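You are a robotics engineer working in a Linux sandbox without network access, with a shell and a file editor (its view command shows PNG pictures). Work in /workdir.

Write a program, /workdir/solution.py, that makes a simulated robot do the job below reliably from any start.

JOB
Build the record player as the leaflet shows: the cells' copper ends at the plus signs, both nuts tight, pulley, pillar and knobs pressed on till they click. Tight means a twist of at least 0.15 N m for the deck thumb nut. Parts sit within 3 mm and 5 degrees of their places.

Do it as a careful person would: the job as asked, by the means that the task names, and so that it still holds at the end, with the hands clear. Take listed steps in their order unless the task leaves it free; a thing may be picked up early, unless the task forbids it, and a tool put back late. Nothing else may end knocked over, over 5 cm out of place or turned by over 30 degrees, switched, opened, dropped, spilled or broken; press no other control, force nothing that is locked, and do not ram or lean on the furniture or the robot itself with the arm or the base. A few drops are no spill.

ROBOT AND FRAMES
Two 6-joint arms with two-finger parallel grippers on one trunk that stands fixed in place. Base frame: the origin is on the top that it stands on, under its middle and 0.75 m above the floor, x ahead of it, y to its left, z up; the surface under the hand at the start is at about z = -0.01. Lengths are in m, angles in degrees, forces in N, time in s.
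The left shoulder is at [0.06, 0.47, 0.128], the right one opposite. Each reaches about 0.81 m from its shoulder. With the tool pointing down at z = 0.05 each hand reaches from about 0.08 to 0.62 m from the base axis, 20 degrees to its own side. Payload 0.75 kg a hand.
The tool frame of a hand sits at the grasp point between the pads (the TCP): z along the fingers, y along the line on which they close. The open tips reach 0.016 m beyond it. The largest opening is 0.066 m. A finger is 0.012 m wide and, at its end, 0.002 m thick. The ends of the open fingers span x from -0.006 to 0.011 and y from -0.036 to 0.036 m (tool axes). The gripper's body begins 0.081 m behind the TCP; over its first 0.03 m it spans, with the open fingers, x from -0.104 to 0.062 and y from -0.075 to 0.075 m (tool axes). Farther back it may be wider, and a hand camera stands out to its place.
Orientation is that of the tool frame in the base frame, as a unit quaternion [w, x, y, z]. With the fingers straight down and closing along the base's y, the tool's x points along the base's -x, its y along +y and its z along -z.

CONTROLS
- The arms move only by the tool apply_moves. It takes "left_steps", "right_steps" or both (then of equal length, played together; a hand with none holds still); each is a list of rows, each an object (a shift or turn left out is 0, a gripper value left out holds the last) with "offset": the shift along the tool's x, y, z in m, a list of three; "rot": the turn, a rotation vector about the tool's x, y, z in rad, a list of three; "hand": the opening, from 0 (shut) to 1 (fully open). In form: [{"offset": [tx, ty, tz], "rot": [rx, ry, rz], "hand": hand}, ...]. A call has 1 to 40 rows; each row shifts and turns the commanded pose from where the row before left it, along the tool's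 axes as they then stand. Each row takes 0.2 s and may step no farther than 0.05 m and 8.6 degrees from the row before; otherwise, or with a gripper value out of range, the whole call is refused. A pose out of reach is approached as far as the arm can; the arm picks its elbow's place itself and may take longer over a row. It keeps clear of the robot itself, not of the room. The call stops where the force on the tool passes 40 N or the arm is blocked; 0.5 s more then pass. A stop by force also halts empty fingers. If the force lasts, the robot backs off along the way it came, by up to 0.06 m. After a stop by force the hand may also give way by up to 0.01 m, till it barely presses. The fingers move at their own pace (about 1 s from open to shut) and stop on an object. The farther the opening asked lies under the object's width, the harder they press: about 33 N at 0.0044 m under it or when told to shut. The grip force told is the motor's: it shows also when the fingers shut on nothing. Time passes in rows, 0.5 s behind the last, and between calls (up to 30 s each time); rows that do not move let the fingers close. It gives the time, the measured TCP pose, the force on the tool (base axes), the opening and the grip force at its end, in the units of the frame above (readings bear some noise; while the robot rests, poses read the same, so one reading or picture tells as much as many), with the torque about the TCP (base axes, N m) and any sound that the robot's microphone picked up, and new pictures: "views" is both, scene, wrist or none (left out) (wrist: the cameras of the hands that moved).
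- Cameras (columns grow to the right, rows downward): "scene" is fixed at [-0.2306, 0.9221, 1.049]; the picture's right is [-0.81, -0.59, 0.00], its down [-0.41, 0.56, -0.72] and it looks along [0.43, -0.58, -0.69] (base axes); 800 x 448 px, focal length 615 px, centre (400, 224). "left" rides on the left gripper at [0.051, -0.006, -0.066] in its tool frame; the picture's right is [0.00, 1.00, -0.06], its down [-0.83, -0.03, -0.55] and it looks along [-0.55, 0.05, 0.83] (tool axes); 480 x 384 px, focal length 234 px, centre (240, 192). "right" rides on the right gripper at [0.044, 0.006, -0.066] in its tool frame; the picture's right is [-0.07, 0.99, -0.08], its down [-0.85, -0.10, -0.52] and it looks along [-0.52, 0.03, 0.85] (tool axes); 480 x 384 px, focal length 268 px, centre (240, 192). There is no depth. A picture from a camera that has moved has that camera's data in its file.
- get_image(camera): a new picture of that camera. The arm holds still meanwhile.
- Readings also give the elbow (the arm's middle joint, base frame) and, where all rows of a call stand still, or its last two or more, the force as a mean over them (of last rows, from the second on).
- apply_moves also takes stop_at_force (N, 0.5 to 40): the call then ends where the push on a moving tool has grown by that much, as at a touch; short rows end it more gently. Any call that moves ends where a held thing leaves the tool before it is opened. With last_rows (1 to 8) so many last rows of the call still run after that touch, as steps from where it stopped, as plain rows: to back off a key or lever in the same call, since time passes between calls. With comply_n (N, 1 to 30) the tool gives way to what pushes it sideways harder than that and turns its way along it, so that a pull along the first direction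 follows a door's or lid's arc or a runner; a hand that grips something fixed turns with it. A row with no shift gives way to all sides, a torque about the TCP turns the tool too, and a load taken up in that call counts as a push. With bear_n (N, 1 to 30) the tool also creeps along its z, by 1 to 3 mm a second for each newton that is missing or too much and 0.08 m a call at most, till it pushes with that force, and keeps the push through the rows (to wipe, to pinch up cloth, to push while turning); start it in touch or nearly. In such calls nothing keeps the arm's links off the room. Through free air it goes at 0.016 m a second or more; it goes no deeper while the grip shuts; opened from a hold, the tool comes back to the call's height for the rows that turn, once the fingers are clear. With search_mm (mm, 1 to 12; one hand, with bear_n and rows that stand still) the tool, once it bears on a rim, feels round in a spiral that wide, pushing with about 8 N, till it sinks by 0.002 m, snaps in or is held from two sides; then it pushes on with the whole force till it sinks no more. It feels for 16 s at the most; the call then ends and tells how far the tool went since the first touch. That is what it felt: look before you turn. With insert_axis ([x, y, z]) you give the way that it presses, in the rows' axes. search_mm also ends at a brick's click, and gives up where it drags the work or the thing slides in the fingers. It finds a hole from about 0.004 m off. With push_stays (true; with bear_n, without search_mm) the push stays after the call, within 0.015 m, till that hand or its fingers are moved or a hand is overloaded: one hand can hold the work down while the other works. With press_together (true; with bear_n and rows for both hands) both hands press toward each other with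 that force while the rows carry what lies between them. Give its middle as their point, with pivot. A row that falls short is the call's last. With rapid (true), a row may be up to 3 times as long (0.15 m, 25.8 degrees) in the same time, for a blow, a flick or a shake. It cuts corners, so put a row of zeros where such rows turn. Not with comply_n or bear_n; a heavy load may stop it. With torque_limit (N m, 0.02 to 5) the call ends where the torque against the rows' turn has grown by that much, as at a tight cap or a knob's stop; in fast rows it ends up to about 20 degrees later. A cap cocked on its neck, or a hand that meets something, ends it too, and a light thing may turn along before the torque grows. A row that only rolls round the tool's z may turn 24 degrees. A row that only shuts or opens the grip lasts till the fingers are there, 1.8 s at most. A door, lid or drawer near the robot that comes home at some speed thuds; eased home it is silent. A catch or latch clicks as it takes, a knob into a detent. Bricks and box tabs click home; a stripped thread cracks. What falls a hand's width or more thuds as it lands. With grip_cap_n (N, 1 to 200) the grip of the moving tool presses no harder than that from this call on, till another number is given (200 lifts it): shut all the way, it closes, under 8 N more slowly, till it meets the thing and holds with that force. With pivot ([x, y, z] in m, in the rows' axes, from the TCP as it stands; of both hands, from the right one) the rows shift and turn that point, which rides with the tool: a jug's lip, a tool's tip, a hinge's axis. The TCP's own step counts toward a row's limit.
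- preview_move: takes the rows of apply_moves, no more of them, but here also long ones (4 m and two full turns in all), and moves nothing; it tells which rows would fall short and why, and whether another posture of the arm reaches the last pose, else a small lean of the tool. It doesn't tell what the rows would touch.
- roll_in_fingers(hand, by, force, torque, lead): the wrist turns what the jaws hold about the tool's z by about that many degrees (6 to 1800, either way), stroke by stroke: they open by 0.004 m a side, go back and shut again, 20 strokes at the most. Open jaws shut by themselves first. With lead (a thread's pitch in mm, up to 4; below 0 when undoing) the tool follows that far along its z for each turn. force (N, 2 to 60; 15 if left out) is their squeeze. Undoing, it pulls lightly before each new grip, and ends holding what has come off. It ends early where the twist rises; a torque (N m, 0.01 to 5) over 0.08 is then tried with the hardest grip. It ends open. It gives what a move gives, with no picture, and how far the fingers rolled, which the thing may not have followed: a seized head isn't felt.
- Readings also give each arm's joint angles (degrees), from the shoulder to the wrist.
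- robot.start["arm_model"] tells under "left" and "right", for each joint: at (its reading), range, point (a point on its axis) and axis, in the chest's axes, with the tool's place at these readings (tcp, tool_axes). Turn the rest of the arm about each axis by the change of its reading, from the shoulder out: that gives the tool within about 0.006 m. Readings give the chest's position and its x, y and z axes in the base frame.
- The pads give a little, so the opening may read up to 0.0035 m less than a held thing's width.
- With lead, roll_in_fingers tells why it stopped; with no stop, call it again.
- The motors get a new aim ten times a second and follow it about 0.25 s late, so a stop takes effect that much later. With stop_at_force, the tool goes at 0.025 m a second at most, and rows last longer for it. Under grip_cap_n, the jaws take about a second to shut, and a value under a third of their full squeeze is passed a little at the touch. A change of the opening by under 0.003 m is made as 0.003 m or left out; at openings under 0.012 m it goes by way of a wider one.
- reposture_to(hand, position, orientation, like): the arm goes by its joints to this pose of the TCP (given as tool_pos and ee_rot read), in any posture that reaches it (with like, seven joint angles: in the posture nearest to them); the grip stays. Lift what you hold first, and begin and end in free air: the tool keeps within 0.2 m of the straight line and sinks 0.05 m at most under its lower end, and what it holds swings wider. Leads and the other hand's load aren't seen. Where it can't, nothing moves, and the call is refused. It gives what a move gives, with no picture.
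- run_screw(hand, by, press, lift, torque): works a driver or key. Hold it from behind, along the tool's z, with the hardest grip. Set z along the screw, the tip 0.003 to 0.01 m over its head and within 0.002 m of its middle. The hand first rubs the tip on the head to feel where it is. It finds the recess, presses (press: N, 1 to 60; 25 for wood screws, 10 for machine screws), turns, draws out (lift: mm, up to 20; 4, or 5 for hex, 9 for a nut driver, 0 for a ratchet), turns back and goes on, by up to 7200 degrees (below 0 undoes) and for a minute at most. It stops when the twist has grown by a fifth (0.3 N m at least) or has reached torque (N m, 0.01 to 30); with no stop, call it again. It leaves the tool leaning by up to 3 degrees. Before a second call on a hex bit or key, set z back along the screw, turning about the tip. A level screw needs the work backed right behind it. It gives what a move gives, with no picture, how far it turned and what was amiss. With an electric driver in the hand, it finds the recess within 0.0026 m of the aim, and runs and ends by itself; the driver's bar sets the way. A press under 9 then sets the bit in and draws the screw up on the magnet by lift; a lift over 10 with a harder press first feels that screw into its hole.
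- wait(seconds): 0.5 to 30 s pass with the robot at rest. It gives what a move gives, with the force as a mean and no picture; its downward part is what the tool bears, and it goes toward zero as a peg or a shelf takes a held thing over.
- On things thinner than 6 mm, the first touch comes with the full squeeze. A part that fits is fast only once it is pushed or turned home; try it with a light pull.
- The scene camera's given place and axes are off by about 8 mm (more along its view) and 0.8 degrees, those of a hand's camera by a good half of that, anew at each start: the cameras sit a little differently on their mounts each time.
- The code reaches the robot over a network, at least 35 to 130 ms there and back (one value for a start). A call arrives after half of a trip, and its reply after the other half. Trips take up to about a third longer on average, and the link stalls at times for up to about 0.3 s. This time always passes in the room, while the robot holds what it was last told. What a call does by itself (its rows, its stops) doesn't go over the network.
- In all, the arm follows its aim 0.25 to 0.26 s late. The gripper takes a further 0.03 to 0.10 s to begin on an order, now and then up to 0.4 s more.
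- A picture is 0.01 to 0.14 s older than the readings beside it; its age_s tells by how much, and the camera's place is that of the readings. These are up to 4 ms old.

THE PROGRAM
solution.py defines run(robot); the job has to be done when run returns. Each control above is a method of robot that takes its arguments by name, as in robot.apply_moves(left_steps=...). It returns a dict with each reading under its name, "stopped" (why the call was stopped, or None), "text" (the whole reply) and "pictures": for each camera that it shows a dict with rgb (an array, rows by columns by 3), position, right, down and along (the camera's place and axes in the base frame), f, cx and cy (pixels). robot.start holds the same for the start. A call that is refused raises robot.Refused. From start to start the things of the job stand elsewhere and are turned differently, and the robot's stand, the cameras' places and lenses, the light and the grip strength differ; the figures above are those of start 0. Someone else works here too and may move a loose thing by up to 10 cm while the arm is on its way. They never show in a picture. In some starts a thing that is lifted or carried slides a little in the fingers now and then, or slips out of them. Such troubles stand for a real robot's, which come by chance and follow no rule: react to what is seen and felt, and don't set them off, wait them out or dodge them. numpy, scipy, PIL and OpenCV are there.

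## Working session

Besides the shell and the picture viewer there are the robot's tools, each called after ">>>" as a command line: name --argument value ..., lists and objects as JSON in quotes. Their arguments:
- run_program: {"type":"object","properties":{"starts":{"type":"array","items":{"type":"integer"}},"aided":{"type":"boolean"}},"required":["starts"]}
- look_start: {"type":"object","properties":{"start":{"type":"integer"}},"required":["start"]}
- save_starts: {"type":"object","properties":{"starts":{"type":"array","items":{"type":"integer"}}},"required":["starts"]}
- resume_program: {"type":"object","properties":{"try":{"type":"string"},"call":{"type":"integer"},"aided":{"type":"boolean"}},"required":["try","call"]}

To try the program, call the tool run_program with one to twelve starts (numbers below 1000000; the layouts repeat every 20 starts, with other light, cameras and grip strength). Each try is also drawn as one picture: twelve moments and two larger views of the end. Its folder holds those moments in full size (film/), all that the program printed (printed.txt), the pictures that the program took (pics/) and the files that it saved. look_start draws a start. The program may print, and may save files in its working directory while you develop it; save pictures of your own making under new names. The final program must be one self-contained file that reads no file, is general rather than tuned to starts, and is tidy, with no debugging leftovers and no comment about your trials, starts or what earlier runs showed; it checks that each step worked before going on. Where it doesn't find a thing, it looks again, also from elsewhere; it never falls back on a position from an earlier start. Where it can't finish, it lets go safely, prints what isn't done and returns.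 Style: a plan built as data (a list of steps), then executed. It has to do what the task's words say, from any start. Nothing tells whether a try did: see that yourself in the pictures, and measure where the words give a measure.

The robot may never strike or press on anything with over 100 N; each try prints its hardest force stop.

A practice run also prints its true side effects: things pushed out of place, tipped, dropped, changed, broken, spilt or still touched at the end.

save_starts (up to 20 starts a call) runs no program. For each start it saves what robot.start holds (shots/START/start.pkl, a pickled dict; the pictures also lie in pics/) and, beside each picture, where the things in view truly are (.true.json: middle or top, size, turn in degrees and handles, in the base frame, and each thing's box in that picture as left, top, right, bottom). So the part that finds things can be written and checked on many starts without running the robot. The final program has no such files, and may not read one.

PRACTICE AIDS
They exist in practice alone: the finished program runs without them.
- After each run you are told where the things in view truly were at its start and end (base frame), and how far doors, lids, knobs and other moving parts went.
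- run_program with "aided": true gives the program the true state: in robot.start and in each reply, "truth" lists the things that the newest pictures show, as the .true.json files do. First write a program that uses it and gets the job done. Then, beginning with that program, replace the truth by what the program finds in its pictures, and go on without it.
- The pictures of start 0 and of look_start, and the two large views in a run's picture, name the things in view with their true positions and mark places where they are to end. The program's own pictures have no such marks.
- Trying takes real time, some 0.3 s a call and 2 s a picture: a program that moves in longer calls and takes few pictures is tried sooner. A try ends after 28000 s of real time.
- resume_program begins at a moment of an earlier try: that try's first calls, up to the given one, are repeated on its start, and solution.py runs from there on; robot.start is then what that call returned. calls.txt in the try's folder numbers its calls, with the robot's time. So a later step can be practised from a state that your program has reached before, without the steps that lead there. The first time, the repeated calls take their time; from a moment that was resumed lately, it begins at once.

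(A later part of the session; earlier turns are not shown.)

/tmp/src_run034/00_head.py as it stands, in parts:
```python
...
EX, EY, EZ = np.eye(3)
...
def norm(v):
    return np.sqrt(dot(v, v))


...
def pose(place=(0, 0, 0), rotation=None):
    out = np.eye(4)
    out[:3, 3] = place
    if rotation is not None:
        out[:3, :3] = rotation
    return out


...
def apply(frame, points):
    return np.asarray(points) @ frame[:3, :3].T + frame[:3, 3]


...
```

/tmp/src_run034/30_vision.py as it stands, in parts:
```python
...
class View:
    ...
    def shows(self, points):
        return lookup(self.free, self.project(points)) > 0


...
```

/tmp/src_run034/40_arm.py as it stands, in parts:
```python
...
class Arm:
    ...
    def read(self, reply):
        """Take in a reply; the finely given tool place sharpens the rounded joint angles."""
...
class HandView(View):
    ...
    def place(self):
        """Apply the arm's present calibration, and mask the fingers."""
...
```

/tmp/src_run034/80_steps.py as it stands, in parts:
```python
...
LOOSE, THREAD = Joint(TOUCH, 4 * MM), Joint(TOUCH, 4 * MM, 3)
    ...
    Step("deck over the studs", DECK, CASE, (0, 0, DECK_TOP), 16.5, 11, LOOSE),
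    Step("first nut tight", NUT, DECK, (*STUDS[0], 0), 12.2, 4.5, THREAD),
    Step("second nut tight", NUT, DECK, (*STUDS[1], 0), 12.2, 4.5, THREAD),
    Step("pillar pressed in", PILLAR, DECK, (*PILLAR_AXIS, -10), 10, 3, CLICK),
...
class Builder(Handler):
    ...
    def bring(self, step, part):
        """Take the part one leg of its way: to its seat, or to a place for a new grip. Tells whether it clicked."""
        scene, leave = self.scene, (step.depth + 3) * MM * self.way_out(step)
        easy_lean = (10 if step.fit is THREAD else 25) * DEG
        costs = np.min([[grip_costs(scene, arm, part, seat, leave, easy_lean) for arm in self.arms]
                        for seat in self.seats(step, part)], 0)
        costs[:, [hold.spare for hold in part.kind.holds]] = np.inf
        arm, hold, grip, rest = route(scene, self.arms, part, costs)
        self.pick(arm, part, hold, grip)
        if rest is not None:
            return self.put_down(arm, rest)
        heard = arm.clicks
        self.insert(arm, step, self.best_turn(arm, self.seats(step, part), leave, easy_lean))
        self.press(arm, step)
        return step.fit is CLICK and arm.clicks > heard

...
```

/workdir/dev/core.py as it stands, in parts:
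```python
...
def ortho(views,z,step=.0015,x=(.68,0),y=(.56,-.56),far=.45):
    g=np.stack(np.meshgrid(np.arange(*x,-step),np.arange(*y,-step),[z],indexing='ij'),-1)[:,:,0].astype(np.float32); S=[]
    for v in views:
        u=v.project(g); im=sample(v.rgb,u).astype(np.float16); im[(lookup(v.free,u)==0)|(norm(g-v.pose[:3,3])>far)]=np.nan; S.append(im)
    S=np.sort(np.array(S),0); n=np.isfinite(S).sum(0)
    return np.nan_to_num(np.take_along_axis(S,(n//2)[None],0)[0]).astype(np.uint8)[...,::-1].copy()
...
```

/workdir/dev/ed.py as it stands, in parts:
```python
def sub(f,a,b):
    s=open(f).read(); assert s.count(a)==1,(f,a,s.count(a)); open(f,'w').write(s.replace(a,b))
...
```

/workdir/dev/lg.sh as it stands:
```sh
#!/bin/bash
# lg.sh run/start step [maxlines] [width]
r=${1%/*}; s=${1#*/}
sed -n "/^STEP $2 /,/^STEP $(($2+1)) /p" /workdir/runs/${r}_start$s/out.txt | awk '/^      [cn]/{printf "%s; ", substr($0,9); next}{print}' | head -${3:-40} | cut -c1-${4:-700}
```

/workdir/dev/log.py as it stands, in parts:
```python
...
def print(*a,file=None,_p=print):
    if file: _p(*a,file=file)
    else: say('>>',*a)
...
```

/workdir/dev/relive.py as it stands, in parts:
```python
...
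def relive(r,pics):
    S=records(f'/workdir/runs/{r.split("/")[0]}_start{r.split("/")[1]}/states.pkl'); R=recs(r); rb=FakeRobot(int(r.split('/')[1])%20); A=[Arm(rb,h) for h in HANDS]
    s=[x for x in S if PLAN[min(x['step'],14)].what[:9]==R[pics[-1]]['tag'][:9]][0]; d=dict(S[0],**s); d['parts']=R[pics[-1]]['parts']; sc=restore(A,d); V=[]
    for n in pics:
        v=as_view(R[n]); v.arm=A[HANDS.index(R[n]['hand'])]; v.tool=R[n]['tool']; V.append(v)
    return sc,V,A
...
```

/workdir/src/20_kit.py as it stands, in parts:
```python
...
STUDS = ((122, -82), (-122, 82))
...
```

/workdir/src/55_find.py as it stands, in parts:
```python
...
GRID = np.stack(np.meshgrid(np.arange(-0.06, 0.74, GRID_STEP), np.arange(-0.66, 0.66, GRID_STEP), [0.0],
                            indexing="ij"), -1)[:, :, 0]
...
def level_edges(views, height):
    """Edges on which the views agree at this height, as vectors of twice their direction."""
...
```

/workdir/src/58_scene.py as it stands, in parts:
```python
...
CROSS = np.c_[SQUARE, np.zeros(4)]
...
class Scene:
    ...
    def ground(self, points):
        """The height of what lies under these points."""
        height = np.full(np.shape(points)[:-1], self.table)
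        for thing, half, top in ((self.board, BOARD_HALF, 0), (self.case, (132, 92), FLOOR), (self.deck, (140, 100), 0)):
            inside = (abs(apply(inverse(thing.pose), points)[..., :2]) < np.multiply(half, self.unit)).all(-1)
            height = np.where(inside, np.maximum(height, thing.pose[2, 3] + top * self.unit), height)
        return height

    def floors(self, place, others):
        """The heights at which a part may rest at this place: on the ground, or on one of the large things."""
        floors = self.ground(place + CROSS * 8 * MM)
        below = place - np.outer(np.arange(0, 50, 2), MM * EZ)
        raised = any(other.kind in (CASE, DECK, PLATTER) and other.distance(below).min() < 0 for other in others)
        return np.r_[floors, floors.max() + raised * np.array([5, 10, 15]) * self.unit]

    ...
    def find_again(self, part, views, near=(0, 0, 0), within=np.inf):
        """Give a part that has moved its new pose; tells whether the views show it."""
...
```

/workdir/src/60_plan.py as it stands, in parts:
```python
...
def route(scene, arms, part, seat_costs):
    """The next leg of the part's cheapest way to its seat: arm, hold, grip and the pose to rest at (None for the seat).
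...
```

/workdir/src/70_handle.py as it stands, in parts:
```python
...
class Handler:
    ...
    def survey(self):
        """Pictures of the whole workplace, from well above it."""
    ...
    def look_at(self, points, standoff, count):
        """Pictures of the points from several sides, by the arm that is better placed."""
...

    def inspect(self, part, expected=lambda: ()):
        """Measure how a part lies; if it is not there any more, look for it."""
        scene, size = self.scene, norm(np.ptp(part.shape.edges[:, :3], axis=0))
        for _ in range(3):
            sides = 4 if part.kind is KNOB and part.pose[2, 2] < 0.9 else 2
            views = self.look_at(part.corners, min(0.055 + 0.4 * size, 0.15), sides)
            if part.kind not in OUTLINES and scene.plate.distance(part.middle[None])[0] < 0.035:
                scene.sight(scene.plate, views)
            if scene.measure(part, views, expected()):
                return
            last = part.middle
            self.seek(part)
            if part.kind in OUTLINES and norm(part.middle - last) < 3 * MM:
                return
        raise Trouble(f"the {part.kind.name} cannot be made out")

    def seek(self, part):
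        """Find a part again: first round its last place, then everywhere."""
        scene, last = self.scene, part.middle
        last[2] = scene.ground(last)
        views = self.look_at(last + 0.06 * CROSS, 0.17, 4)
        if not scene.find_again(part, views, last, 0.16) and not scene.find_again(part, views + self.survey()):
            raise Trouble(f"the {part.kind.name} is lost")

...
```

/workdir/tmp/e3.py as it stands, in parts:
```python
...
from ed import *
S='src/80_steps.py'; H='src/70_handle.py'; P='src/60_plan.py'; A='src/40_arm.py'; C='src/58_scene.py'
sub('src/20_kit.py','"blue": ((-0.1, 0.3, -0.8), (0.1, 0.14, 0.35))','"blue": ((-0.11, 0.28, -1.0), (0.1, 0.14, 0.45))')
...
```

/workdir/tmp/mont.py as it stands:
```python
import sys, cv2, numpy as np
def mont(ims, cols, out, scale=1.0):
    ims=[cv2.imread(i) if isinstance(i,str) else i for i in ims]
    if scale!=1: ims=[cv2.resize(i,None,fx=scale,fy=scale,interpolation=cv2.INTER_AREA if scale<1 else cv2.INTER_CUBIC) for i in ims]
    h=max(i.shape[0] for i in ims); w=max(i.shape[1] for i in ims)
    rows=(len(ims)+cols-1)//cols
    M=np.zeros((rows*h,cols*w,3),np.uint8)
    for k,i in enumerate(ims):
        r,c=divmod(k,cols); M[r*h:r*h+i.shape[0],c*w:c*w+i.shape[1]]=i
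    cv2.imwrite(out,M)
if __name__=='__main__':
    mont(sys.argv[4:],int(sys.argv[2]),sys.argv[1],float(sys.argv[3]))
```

```bash
cd /workdir && cat dev/relive.py dev/core.py dev/ed.py; bash dev/lg.sh 034/68 6 60 150 | grep -v '^      [nc]' | head -50
```

```text
exec(open('/workdir/dev/core.py').read()); exec(open('/workdir/dev/harness.py').read())
import functools
@functools.cache
def recs(r): return records(f'/workdir/runs/{r.split("/")[0]}_start{r.split("/")[1]}/views.pkl')
def relive(r,pics):
    S=records(f'/workdir/runs/{r.split("/")[0]}_start{r.split("/")[1]}/states.pkl'); R=recs(r); rb=FakeRobot(int(r.split('/')[1])%20); A=[Arm(rb,h) for h in HANDS]
    s=[x for x in S if PLAN[min(x['step'],14)].what[:9]==R[pics[-1]]['tag'][:9]][0]; d=dict(S[0],**s); d['parts']=R[pics[-1]]['parts']; sc=restore(A,d); V=[]
    for n in pics:
        v=as_view(R[n]); v.arm=A[HANDS.index(R[n]['hand'])]; v.tool=R[n]['tool']; V.append(v)
    return sc,V,A
def part_of(sc,name,v): return min((p for p in sc.parts if p.kind.name.startswith(name)),key=lambda p:norm(p.middle-apply(v.tool,(0,0,.06))))
def surveyed(r):
    sc,_,A=relive(r,(next(n for n,R in enumerate(recs(r)) if R['tag']),)); V=[]
    for R in recs(r)[:36]:
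        v=as_view(R); v.arm=a=A[HANDS.index(R['hand'])]; v.tool=a.tool_at(R['joints']); v.pose=v.tool@a.mount; V.append(v)
    return sc,V,A
import glob,sys,pickle,json,time,os
sys.path[:0]=['/workdir/tmp']
from mont import mont
for f in sorted(glob.glob('/workdir/src/*.py')): exec(compile(open(f).read(),f,'exec'),globals())
np.set_printoptions(precision=2,suppress=True,linewidth=200)
def truth(st):
    seen={}
    for c in ['scene','left','right']:
        for t in json.load(open(f'/workdir/shots/{st%20}/pics/000_{c}.true.json'))['things']: seen[(t['name'],tuple(t['centre']))]=t
    return list(seen.values())
def overlay(view,items,size=None,k=2,flip=True,pad=1.25,others=(),dots=True):
    pts=[]
    for sh,T in items:
        i,p,n,w=visible_outline(view,sh,T,others); pts.append(view.project(apply(T,p)))
    H,W=view.rgb.shape[:2]
    if size and len(pts[0]):
        lo,hi=pts[0].min(0),pts[0].max(0); c=(lo+hi)/2; k=size/((hi-lo).max()*pad+6); out=(size,size)
    elif size: c=np.array([W-1,H-1])/2; k=size/W; out=(size,size)
    else: c=np.array([W-1,H-1])/2; out=(int(W*k),int(H*k))
    s=-k if flip else k; o=(np.array(out)-1)/2-s*c
    src=view.rgb[...,::-1].copy(); src[...,0]=np.where(view.free>0,src[...,0],src[...,0]//2+60)
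    im=cv2.warpAffine(src,np.array([[s,0,o[0]],[0,s,o[1]]]),out,flags=cv2.INTER_CUBIC)
    for P,col in zip(pts if dots else [],itertools.cycle([(0,255,0),(255,0,255),(255,255,0),(0,128,255)])):
        for u in P*s+o: cv2.circle(im,tuple((u*16).astype(int)),14,col,-1,cv2.LINE_AA,4)
    return im
class FakeRobot:
    def preview_move(s,**k): pass
    def __init__(s,st): s.start=pickle.load(open(f'/workdir/shots/{st}/start.pkl','rb'))
def load_survey(st):
    rb=FakeRobot(st); arms={h:Arm(rb,h) for h in HANDS}; views=[]
    f=sorted(glob.glob(f'/workdir/runs/*_start{st}/survey.pkl'))[-1]
    for h,q,o,p,t in pickle.load(open(f,'rb')):
        a=arms[h]; a.joints,a.opening=q,o
        v=HandView(a,p); v.given=pose(p['position'],np.transpose([p['right'],p['down'],p['along']])); views.append(v)
    return rb,arms,views
def load_cal(st):
    rb,arms,views=load_survey(st); c,pts=pickle.load(open(f'/workdir/tmp/cal{st}.pkl','rb'))
    for h in HANDS: arms[h].zero_error,arms[h].mount=c[h]
    for v in views: v.place()
    return rb,arms,views,pts
def ortho(views,z,step=.0015,x=(.68,0),y=(.56,-.56),far=.45):
    g=np.stack(np.meshgrid(np.arange(*x,-step),np.arange(*y,-step),[z],indexing='ij'),-1)[:,:,0].astype(np.float32); S=[]
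    for v in views:
        u=v.project(g); im=sample(v.rgb,u).astype(np.float16); im[(lookup(v.free,u)==0)|(norm(g-v.pose[:3,3])>far)]=np.nan; S.append(im)
    S=np.sort(np.array(S),0); n=np.isfinite(S).sum(0)
    return np.nan_to_num(np.take_along_axis(S,(n//2)[None],0)[0]).astype(np.uint8)[...,::-1].copy()
NAMES={'record player case':CASE,'deck plate':DECK,'turntable motor':MOTOR,'small loudspeaker':SPEAKER,'baby cell':CELL,'idler wheel':IDLER,'turntable platter':PLATTER,'tone arm':TONE_ARM,'counterweight':WEIGHT,'deck thumb nut':NUT,'motor pulley':PULLEY,'tone arm pillar':PILLAR,'push-on control cap':KNOB}
def truth_map(T,case):
    c=[t for t in T if t['name']=='record player case'][0]
    return case@inverse(pose(np.r_[c['centre'][:2],c['foot_top_z'][0]],turn(EZ*c['yaw']*DEG)))
def records(f):
    out=[]
    with open(f,'rb') as h:
        while True:
            try: out.append(pickle.load(h))
            except EOFError: return out
def as_view(r):
    v=View(r['rgb'],r['f'],(240,192),r['pose']); v.free=r['free']; return v
KN={k.name:k for k in KINDS+(CASE,DECK)}
def misfits(views,plates):
    out=[]
    for v in views:
        o=[]
        for th in plates:
            i,p,n,w=visible_outline(v,th.shape,th.pose,[x for x in plates[:2] if x is not th],5)
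            if len(p)>8:
                off,cl=find_edges(v,v.project(apply(th.pose,p)),n,5); o.append((n,off,cl*w))
        x=np.zeros(2)
        if o:
            n,off,w=(np.concatenate(c) for c in zip(*o))
            for k in range(6):
                W=w/(1+((off-n@x)/1)**2)**2; x=np.linalg.solve(n.T@(n*W[:,None])+np.eye(2)*.3,n.T@(W*off))
        out.append(norm(x))
    return np.array(out)
def sub(f,a,b):
    s=open(f).read(); assert s.count(a)==1,(f,a,s.count(a)); open(f,'w').write(s.replace(a,b))
def cut(f,a,b,new):
    s=open(f).read(); i=s.index(a); j=s.index(b,i) if b else len(s); open(f,'w').write(s[:i]+new+s[j:])
STEP 6 second nut tight call 628 t 969.8 real 1862
  measure nut  0.75 moved [-0.2 0.1 0.2] tilt 0 pic 108
    follow [-0.2 -0.0 0.4] 0.25 pic 109
  picked right lean 4 off [-0.1 -0.0 -1.4] w 23.1/24.6 32N
  put down at [240.1 69.0 8.7] tilt 0
    grip moved [0.0 -0.0 0.0] [-0.1 -0.1 0.0] pic 110
[-0.3 -0.6 -4.5] 0 1; [-0.4 -0.5 -5.2] 0 5; [-0.3 -0.4 -5.2] +2 7; [-0.3 -0.4 -5.3] +2 7; [0.9 0.1 -5.1] 0 1;   measure nut  0.76 moved [0.9 0.8 0.1] 
    follow [-0.3 0.1 0.0] 0.20 pic 113
>> second nut tight: the fingers missed the nut; looking again
  measure deck  0.73 moved [-0.5 0.1 -0.3] tilt 0 pic 115
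  measure nut  0.74 moved [0.3 -0.2 -0.2] tilt 0 pic 117
    follow [0.1 0.4 0.3] 0.13 pic 118
>> second nut tight: the fingers missed the nut; looking again
  measure deck  0.74 moved [-0.2 -0.1 -0.0] tilt 0 pic 120
  find_again nut True moved [1.0 -1.9 -0.3] pic 124
  measure nut  0.65 moved [-0.0 0.1 0.3] tilt 0 pic 126
    follow [0.3 0.2 0.2] 0.26 pic 127
  picked left lean 4 off [-0.2 0.0 -0.9] w 23.0/24.6 32N
    grip moved [-0.2 -0.0 0.1] [-0.1 0.1 0.0] pic 128
    sight deck 0.70 [0.7 -0.3 0.1]
    grip moved [0.0 0.1 0.1] [-0.0 -0.1 0.0] pic 129
    sight deck 0.77 [0.2 0.2 0.4]
[0.1 -0.1 3.0] 0 -1; [-0.0 0.2 0.0] 0 -1; [0.5 -0.6 -0.6] 0 10; [0.8 -1.0 -0.5] 0 -2; [2.3 -2.4 -0.7] +2 1; [2.4 -2.5 -0.7] +2 7; [2.4 -2.5 -0.7] +2 8
[-1.1 0.5 -6.0] 0 10;   bore 7.0  went 0.1 left 10.0 F 10
[-1.1 0.5 -5.9] 0 4;     sight deck 0.86 [-0.9 0.7 0.3]
  measure nut  0.73 moved [0.0 0.3 -0.2] tilt 0 pic 131
  rise 5.5
  truth nut [-122.0 81.5 63.0] tilt 0 yaw 131.0 case [0.405, -0.043] -83.0
  truth nut [122.0 -81.5 56.9] tilt 0 yaw 135.0 case [0.405, -0.043] -83.0
    follow [-0.3 0.4 0.1] 0.20 pic 132
    follow [0.1 -0.2 0.0] 0.14 pic 133
roll 159.7 twist 0.11 [9.5 -8.5 0.9] w22.9 32N [468.6 87.5 69.4];     follow [-0.3 0.1 0.0] 0.22 pic 134
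   TEXT stopped in row 4 (left hand): the torque grew by the amount asked
roll -113.0 twist -0.06 [-8.6 7.4 -4.2] w23.4 32N [469.2 85.6 70.9]; roll -111.4 twist 0.11 [-7.7 7.5 -5.7] w23.4 32N [469.2 85.7 70.9]; roll -109.3 t
    follow [0.1 0.1 0.0] 0.18 pic 135
roll 160.0 twist 0.09 [11.4 -9.5 0.8] w23.4 32N [468.9 87.4 68.4];     follow [-0.5 0.0 0.1] 0.16 pic 136
roll 160.2 twist 0.10 [5.9 -4.9 -0.4] w22.9 32N [467.8 87.9 68.1];     follow [0.2 0.1 0.0] 0.15 pic 137
roll 159.8 twist 0.13 [6.5 -4.7 -0.6] w23.3 32N [469.2 87.1 67.8];     follow [-0.1 0.2 0.0] 0.17 pic 138
roll -157.2 twist 0.08 [4.4 -4.7 1.7] w23.4 32N [468.8 88.9 67.1]; roll -154.9 twist 0.09 [6.8 -5.0 2.0] w23.4 32N [468.9 89.0 67.1]; roll -152.3 twis
    follow [-2.0 1.0 -0.0] 0.23 pic 139
roll -157.4 twist 0.12 [9.2 -8.5 3.0] w23.3 32N [467.1 89.1 66.3]; roll -155.1 twist 0.08 [0.0 -0.6 -0.1] w23.3 33N [467.1 89.2 66.3]; roll -152.3 twi
    follow [-0.9 0.3 -0.0] 0.14 pic 140
roll -157.4 twist 0.09 [0.9 -1.0 0.7] w23.5 32N [465.7 90.4 65.2]; roll -154.6 twist 0.10 [0.7 -1.1 -1.7] w23.5 32N [465.8 90.4 65.2]; roll -152.4 twi
    follow [-1.9 0.8 -0.1] 0.12 pic 141
roll -157.5 twist 0.13 [2.8 -2.1 1.6] w23.4 32N [464.3 89.9 65.7]; roll -154.9 twist 0.11 [-4.8 4.7 -6.0] w23.3 32N [464.2 90.4 65.8]; roll -152.8 twi
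  measure deck  0.72 moved [-3.1 1.3 -0.5] tilt 0 pic 143
>> Done: second nut tight
STEP 7 pillar pressed in call 1011 t 1454.6 real 3188
```

```bash
cd /workdir && cat > tmp/t.py <<'E'
exec(open('/workdir/dev/relive.py').read())
ims=[]
for r,pics,pl in (('034/68',(111,112),(.24,.069)),('034/68',(121,122,123,124),(.24,.069)),('034/68',(121,122,123),(.24,.069))):
    sc,V,A=relive(r,pics)
    t=time.time(); c=abs(level_edges(V,sc.ground(GRID))); print(time.time()-t)
    i,j=np.unravel_index(norm(GRID[...,:2]-pl).argmin(),GRID.shape[:2]); s=np.s_[i-35:i+35,j-35:j+35]
    for m in (sc.clutter,c):
        im=cv2.applyColorMap(np.uint8(np.clip(m[s]*400,0,255)),cv2.COLORMAP_VIRIDIS); ims.append(cv2.resize(im[::-1,::-1],(280,280),interpolation=cv2.INTER_NEAREST))
    ims.append(cv2.resize(ortho(V,sc.board.pose[2,3],.001,(pl[0]+.105,pl[0]-.105),(pl[1]+.105,pl[1]-.105)),(280,280)))
cv2.imwrite('tmp/a.png',np.vstack([np.hstack(ims[k:k+3]) for k in range(0,9,3)]))
E
python3 tmp/t.py
```

```text
0.04594850540161133
0.07083559036254883
0.05417966842651367
```

View /workdir/tmp/a.png

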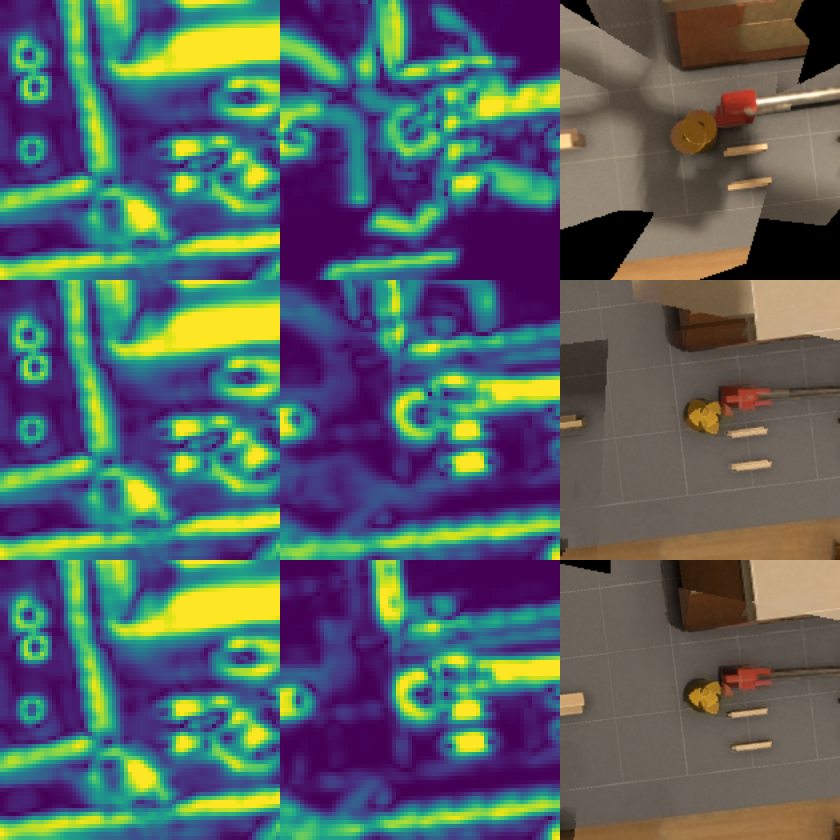

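```bash
cd /workdir && cat > tmp/e.py <<'E'
exec(open('/workdir/dev/ed.py').read())
f='src/80_steps.py'
sub(f,'(*STUDS[0], 0), 12.2, 4.5, THREAD','(*STUDS[0], 0), 12.2, 3.3, THREAD')
sub(f,'(*STUDS[1], 0), 12.2, 4.5, THREAD','(*STUDS[1], 0), 12.2, 3.3, THREAD')
sub(f,'''        arm, hold, grip, rest = route(scene, self.arms, part, costs)
        self.pick''','''        arm, hold, grip, rest = route(scene, self.arms, part, costs)
        if rest is not None:
            self.look_round(apply(rest, part.shape.middle))
            arm, hold, grip, rest = route(scene, self.arms, part, costs)
        self.pick''')
f='src/70_handle.py'
sub(f,'''    def inspect(self''','''    def look_round(self, place):
        """Pictures of the ground round a place; they also show anew what clutters it."""
        views = self.look_at(np.r_[place[:2], self.scene.ground(place)] + 0.06 * CROSS, 0.17, 4)
        self.scene.note_clutter(views, norm((GRID - place)[..., :2]) < 0.12)
        return views

    def inspect(self''')
sub(f,'''        scene, last = self.scene, part.middle
        last[2] = scene.ground(last)
        views = self.look_at(last + 0.06 * CROSS, 0.17, 4)
        if not scene.find_again(part, views, last, 0.16) and not scene.find_again(part, views + self.survey()):
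''','''        scene, views = self.scene, self.look_round(part.middle)
        if not scene.find_again(part, views, part.middle, 0.16) and not scene.find_again(part, views + self.survey()):
''')
f='src/58_scene.py'
sub(f,'''    def floors(self''','''    def note_clutter(self, views, cells):
        """Renew the map of edges on the ground, in those of the grid's cells that most of the views show."""
        ground = self.ground(GRID)
        shown = sum(view.shows(GRID + ground[..., None] * EZ) for view in views) >= 3
        self.clutter = np.where(cells & shown, abs(level_edges(views, ground)), self.clutter)

    def floors(self''')
E
python3 tmp/e.py; cat dev/t_mock.py | head -50; time python3 dev/t_mock.py 4 2>&1 | tail -30
```

```text
exec(open('/workdir/dev/core.py').read()); exec(open('/workdir/dev/harness.py').read())
def send(s,aims,opening=None,rest=0,**k):
    if len(aims): s.aim=np.array(aims[-1]); s.joints=s.aim+s.sag(s.aim)
    if opening is not None: s.opening=opening or 0.06
    s.torque=np.array([0,0,.5]) if len(aims)==1 and not k else s.torque
Arm.send=send; Arm.confirm_aim=lambda s:0; Arm.picture=lambda s:None; Arm.shut_on=lambda s,w:setattr(s,'opening',w) or True
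Handler.follow_up=lambda *a:0; Handler.check_grip=lambda *a:0; Scene.sight=lambda *a,**k:True; Scene.measure=lambda *a:True
_t=Builder.tamp
def tamp(s,st,p): _t(s,st,p); return True
Builder.tamp=tamp
_p=Builder.press
def press(s,arm,st):
    p=arm.held; r=_p(s,arm,st); p.pose=shifted(s.seats(st,p)[0],(0 if st.fit is LOOSE else .005)*EZ); return r
Builder.press=press
st=int(sys.argv[1]); b=Builder(FakeRobot(st)); b.scene=restore(b.arms,pickle.load(open(f'/workdir/tmp/scene{st}.pkl','rb')))
for s in PLAN[:6]+PLAN[7:]: t=time.time(); b.carry_out(s); print(s.what,'%.0f'%(time.time()-t),end='; ')
b.arms[0].pops.append(b.arms[1].tool[:3,3]); b.mend()
Traceback (most recent call last):
  File "/workdir/dev/t_mock.py", line 16, in <module>
    for s in PLAN[:6]+PLAN[7:]: t=time.time(); b.carry_out(s); print(s.what,'%.0f'%(time.time()-t),end='; ')
                                               ~~~~~~~~~~~^^^
  File "/workdir/src/80_steps.py", line 113, in carry_out
    scene, part = self.scene, self.choose(step)
                              ~~~~~~~~~~~^^^^^^
  File "/workdir/src/80_steps.py", line 106, in choose
    loose = loose or scene.discover([step.kind], self.survey())
                     ~~~~~~~~~~~~~~^^^^^^^^^^^^^^^^^^^^^^^^^^^^
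  File "/workdir/src/58_scene.py", line 139, in discover
    self.candidates(kind, views, allowed, 3 + 2 * sum(other.paint == kind.paint for other in wanted))]
    ~~~~~~~~~~~~~~~^^^^^^^^^^^^^^^^^^^^^^^^^^^^^^^^^^^^^^^^^^^^^^^^^^^^^^^^^^^^^^^^^^^^^^^^^^^^^^^^^^
  File "/workdir/src/58_scene.py", line 122, in candidates
    views[0].arm.keep_link()
    ^^^^^^^^^^^^
AttributeError: 'NoneType' object has no attribute 'arm'
real	0m1.059s
user	0m1.392s
sys	0m0.028s
```

```bash
cd /workdir && bash dev/lg.sh 034/72 11 70 220 | cut -c1-400 | head -70
```

```text
STEP 11 idler on its pin call 986 t 1530.0 real 2834
  measure idler  0.83 moved [0.1 -0.6 0.4] tilt 0 pic 149
    follow [-0.3 0.4 0.1] 0.16 pic 150
  picked right lean 14 off [0.6 0.0 -0.3] w 29.0/30.1 32N
    grip moved [-0.5 0.2 0.1] [-0.0 0.0 0.0] pic 151
    sight deck 0.68 [0.9 0.8 0.6]
    grip moved [-0.0 0.0 0.0] [-0.1 -0.2 0.0] pic 152
    sight deck 0.78 [-0.0 0.1 -0.3]
[-0.2 0.1 3.8] 0 1; [0.1 0.2 3.6] 0 9; [0.6 0.3 3.1] 0 12; [0.5 0.2 3.2] 0 -0; [0.5 0.4 3.2] +2 2; [0.6 0.5 3.1] +2 6; [0.6 0.5 3.0] +2 7; [0.4 0.3 -1.4] +2 1; [0.0 0.2 -4.0] 7 4; [-0.0 0.2 -4.4] 4 10; [-1.6 -1.6 -2.2] 0
    grip moved [-0.0 -0.0 0.0] [0.0 0.0 -0.0] pic 153
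    sight deck 0.78 [-1.5 -1.5 0.5]
[1.2 0.6 4.2] 0 3; [1.6 1.3 3.7] 0 0; [1.4 1.3 4.0] 0 0; [1.2 1.2 4.1] 0 2; [1.2 1.1 4.1] 0 3; [0.9 0.9 4.3] 0 1; [0.6 1.0 4.3] 0 1; [0.8 1.2 4.2] 0 4; [1.3 1.3 3.5] 0 -1; [2.0 2.0 3.7] +2 2; [2.0 1.6 0.1] +2 0; [2.0 1.6
    grip moved [0.6 0.0 0.0] [0.0 -0.1 -0.0] pic 154
    sight deck 0.36 [0.0 0.1 0.5]
[0.1 1.4 4.4] 0 3; [-0.3 0.4 0.7] 0 2; [0.5 -0.0 0.3] 0 -1; [0.6 0.5 0.5] 0 5; [1.0 0.9 0.4] 0 -1; [1.2 1.1 0.2] +2 2; [1.4 1.1 0.2] +2 5; [1.3 1.0 0.1] +2 5; [1.5 1.1 0.1] +2 8; [-2.6 -0.7 2.7] 0 -3; [-1.8 0.3 2.0] 0 3;
[7.8 3.9 -6.3] 0 9;   bore 7.0  went 0.0 left 6.7 F 9
[8.4 4.7 -6.0] 0 3;     sight deck 0.55 [-2.0 -2.6 0.2]
  measure idler FAILED 0.25 moved [0.0 0.0 0.0] tilt 0 pic 156
  find_again idler True moved [-0.1 -0.2 0.3] pic 160
    sight deck 0.76 [-0.9 -1.2 -1.4]
  measure idler  0.86 moved [-0.1 0.1 -0.0] tilt 40 pic 162
    follow [-0.1 0.7 0.8] 0.28 pic 163
  picked right lean 13 off [0.9 -0.0 0.7] w 28.0/30.1 33N
  put down at [240.1 -114.0 8.8] tilt 0
    grip moved [-0.6 -0.0 -2.4] [0.0 -1.7 -0.0] pic 164
[-0.1 0.3 -0.5] 0 5; [-0.6 0.5 -1.8] +2 6; [-0.6 0.4 -1.9] 0 5; [-0.6 0.4 -1.9] +2 8; [-0.7 0.3 -1.9] 0 1;   measure idler  0.81 moved [2.0 -1.0 -2.3] tilt 0 pic 166
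    follow [-0.4 -0.1 0.2] 0.21 pic 167
  picked right lean 14 off [-0.3 0.1 -0.9] w 28.8/30.1 33N
    grip moved [-0.1 0.2 -0.0] [0.1 -0.1 -0.0] pic 168
    sight deck 0.71 [-0.2 0.2 0.6]
    grip moved [0.0 0.0 -0.0] [-0.0 -0.0 0.0] pic 169
    sight deck 0.85 [-0.1 -0.1 -0.0]
[0.4 0.1 2.9] 0 7; [0.0 -0.1 -0.2] 0 3; [-0.4 -0.3 -4.8] 0 3; [-0.4 -0.2 -6.3] 0 2;   IN pecks 1 at [-0.4 -0.2 -6.3] lean 14
[-0.3 -0.1 -8.4] 0 7; [-0.4 -0.2 -8.4] 0 4; [-0.4 -0.2 -8.4] +2 5; [-0.4 -0.2 -8.5] +2 5; [-0.3 -0.2 -8.5] +2 9;   bore 7.0  went 2.3 left 4.4 F 9
[-0.4 -0.2 -8.3] 0 -0;     sight deck 0.77 [-0.0 -0.7 0.6]
  measure idler  0.70 moved [-0.1 0.0 0.3] tilt 0 pic 171
  rise 0.0
  truth idler [38.1 65.6 61.7] tilt 0 yaw -118.0 case [0.411, 0.0] -94.0
>> Done: idler on its pin
STEP 12 platter on its boss call 1276 t 1925.2 real 3834
```

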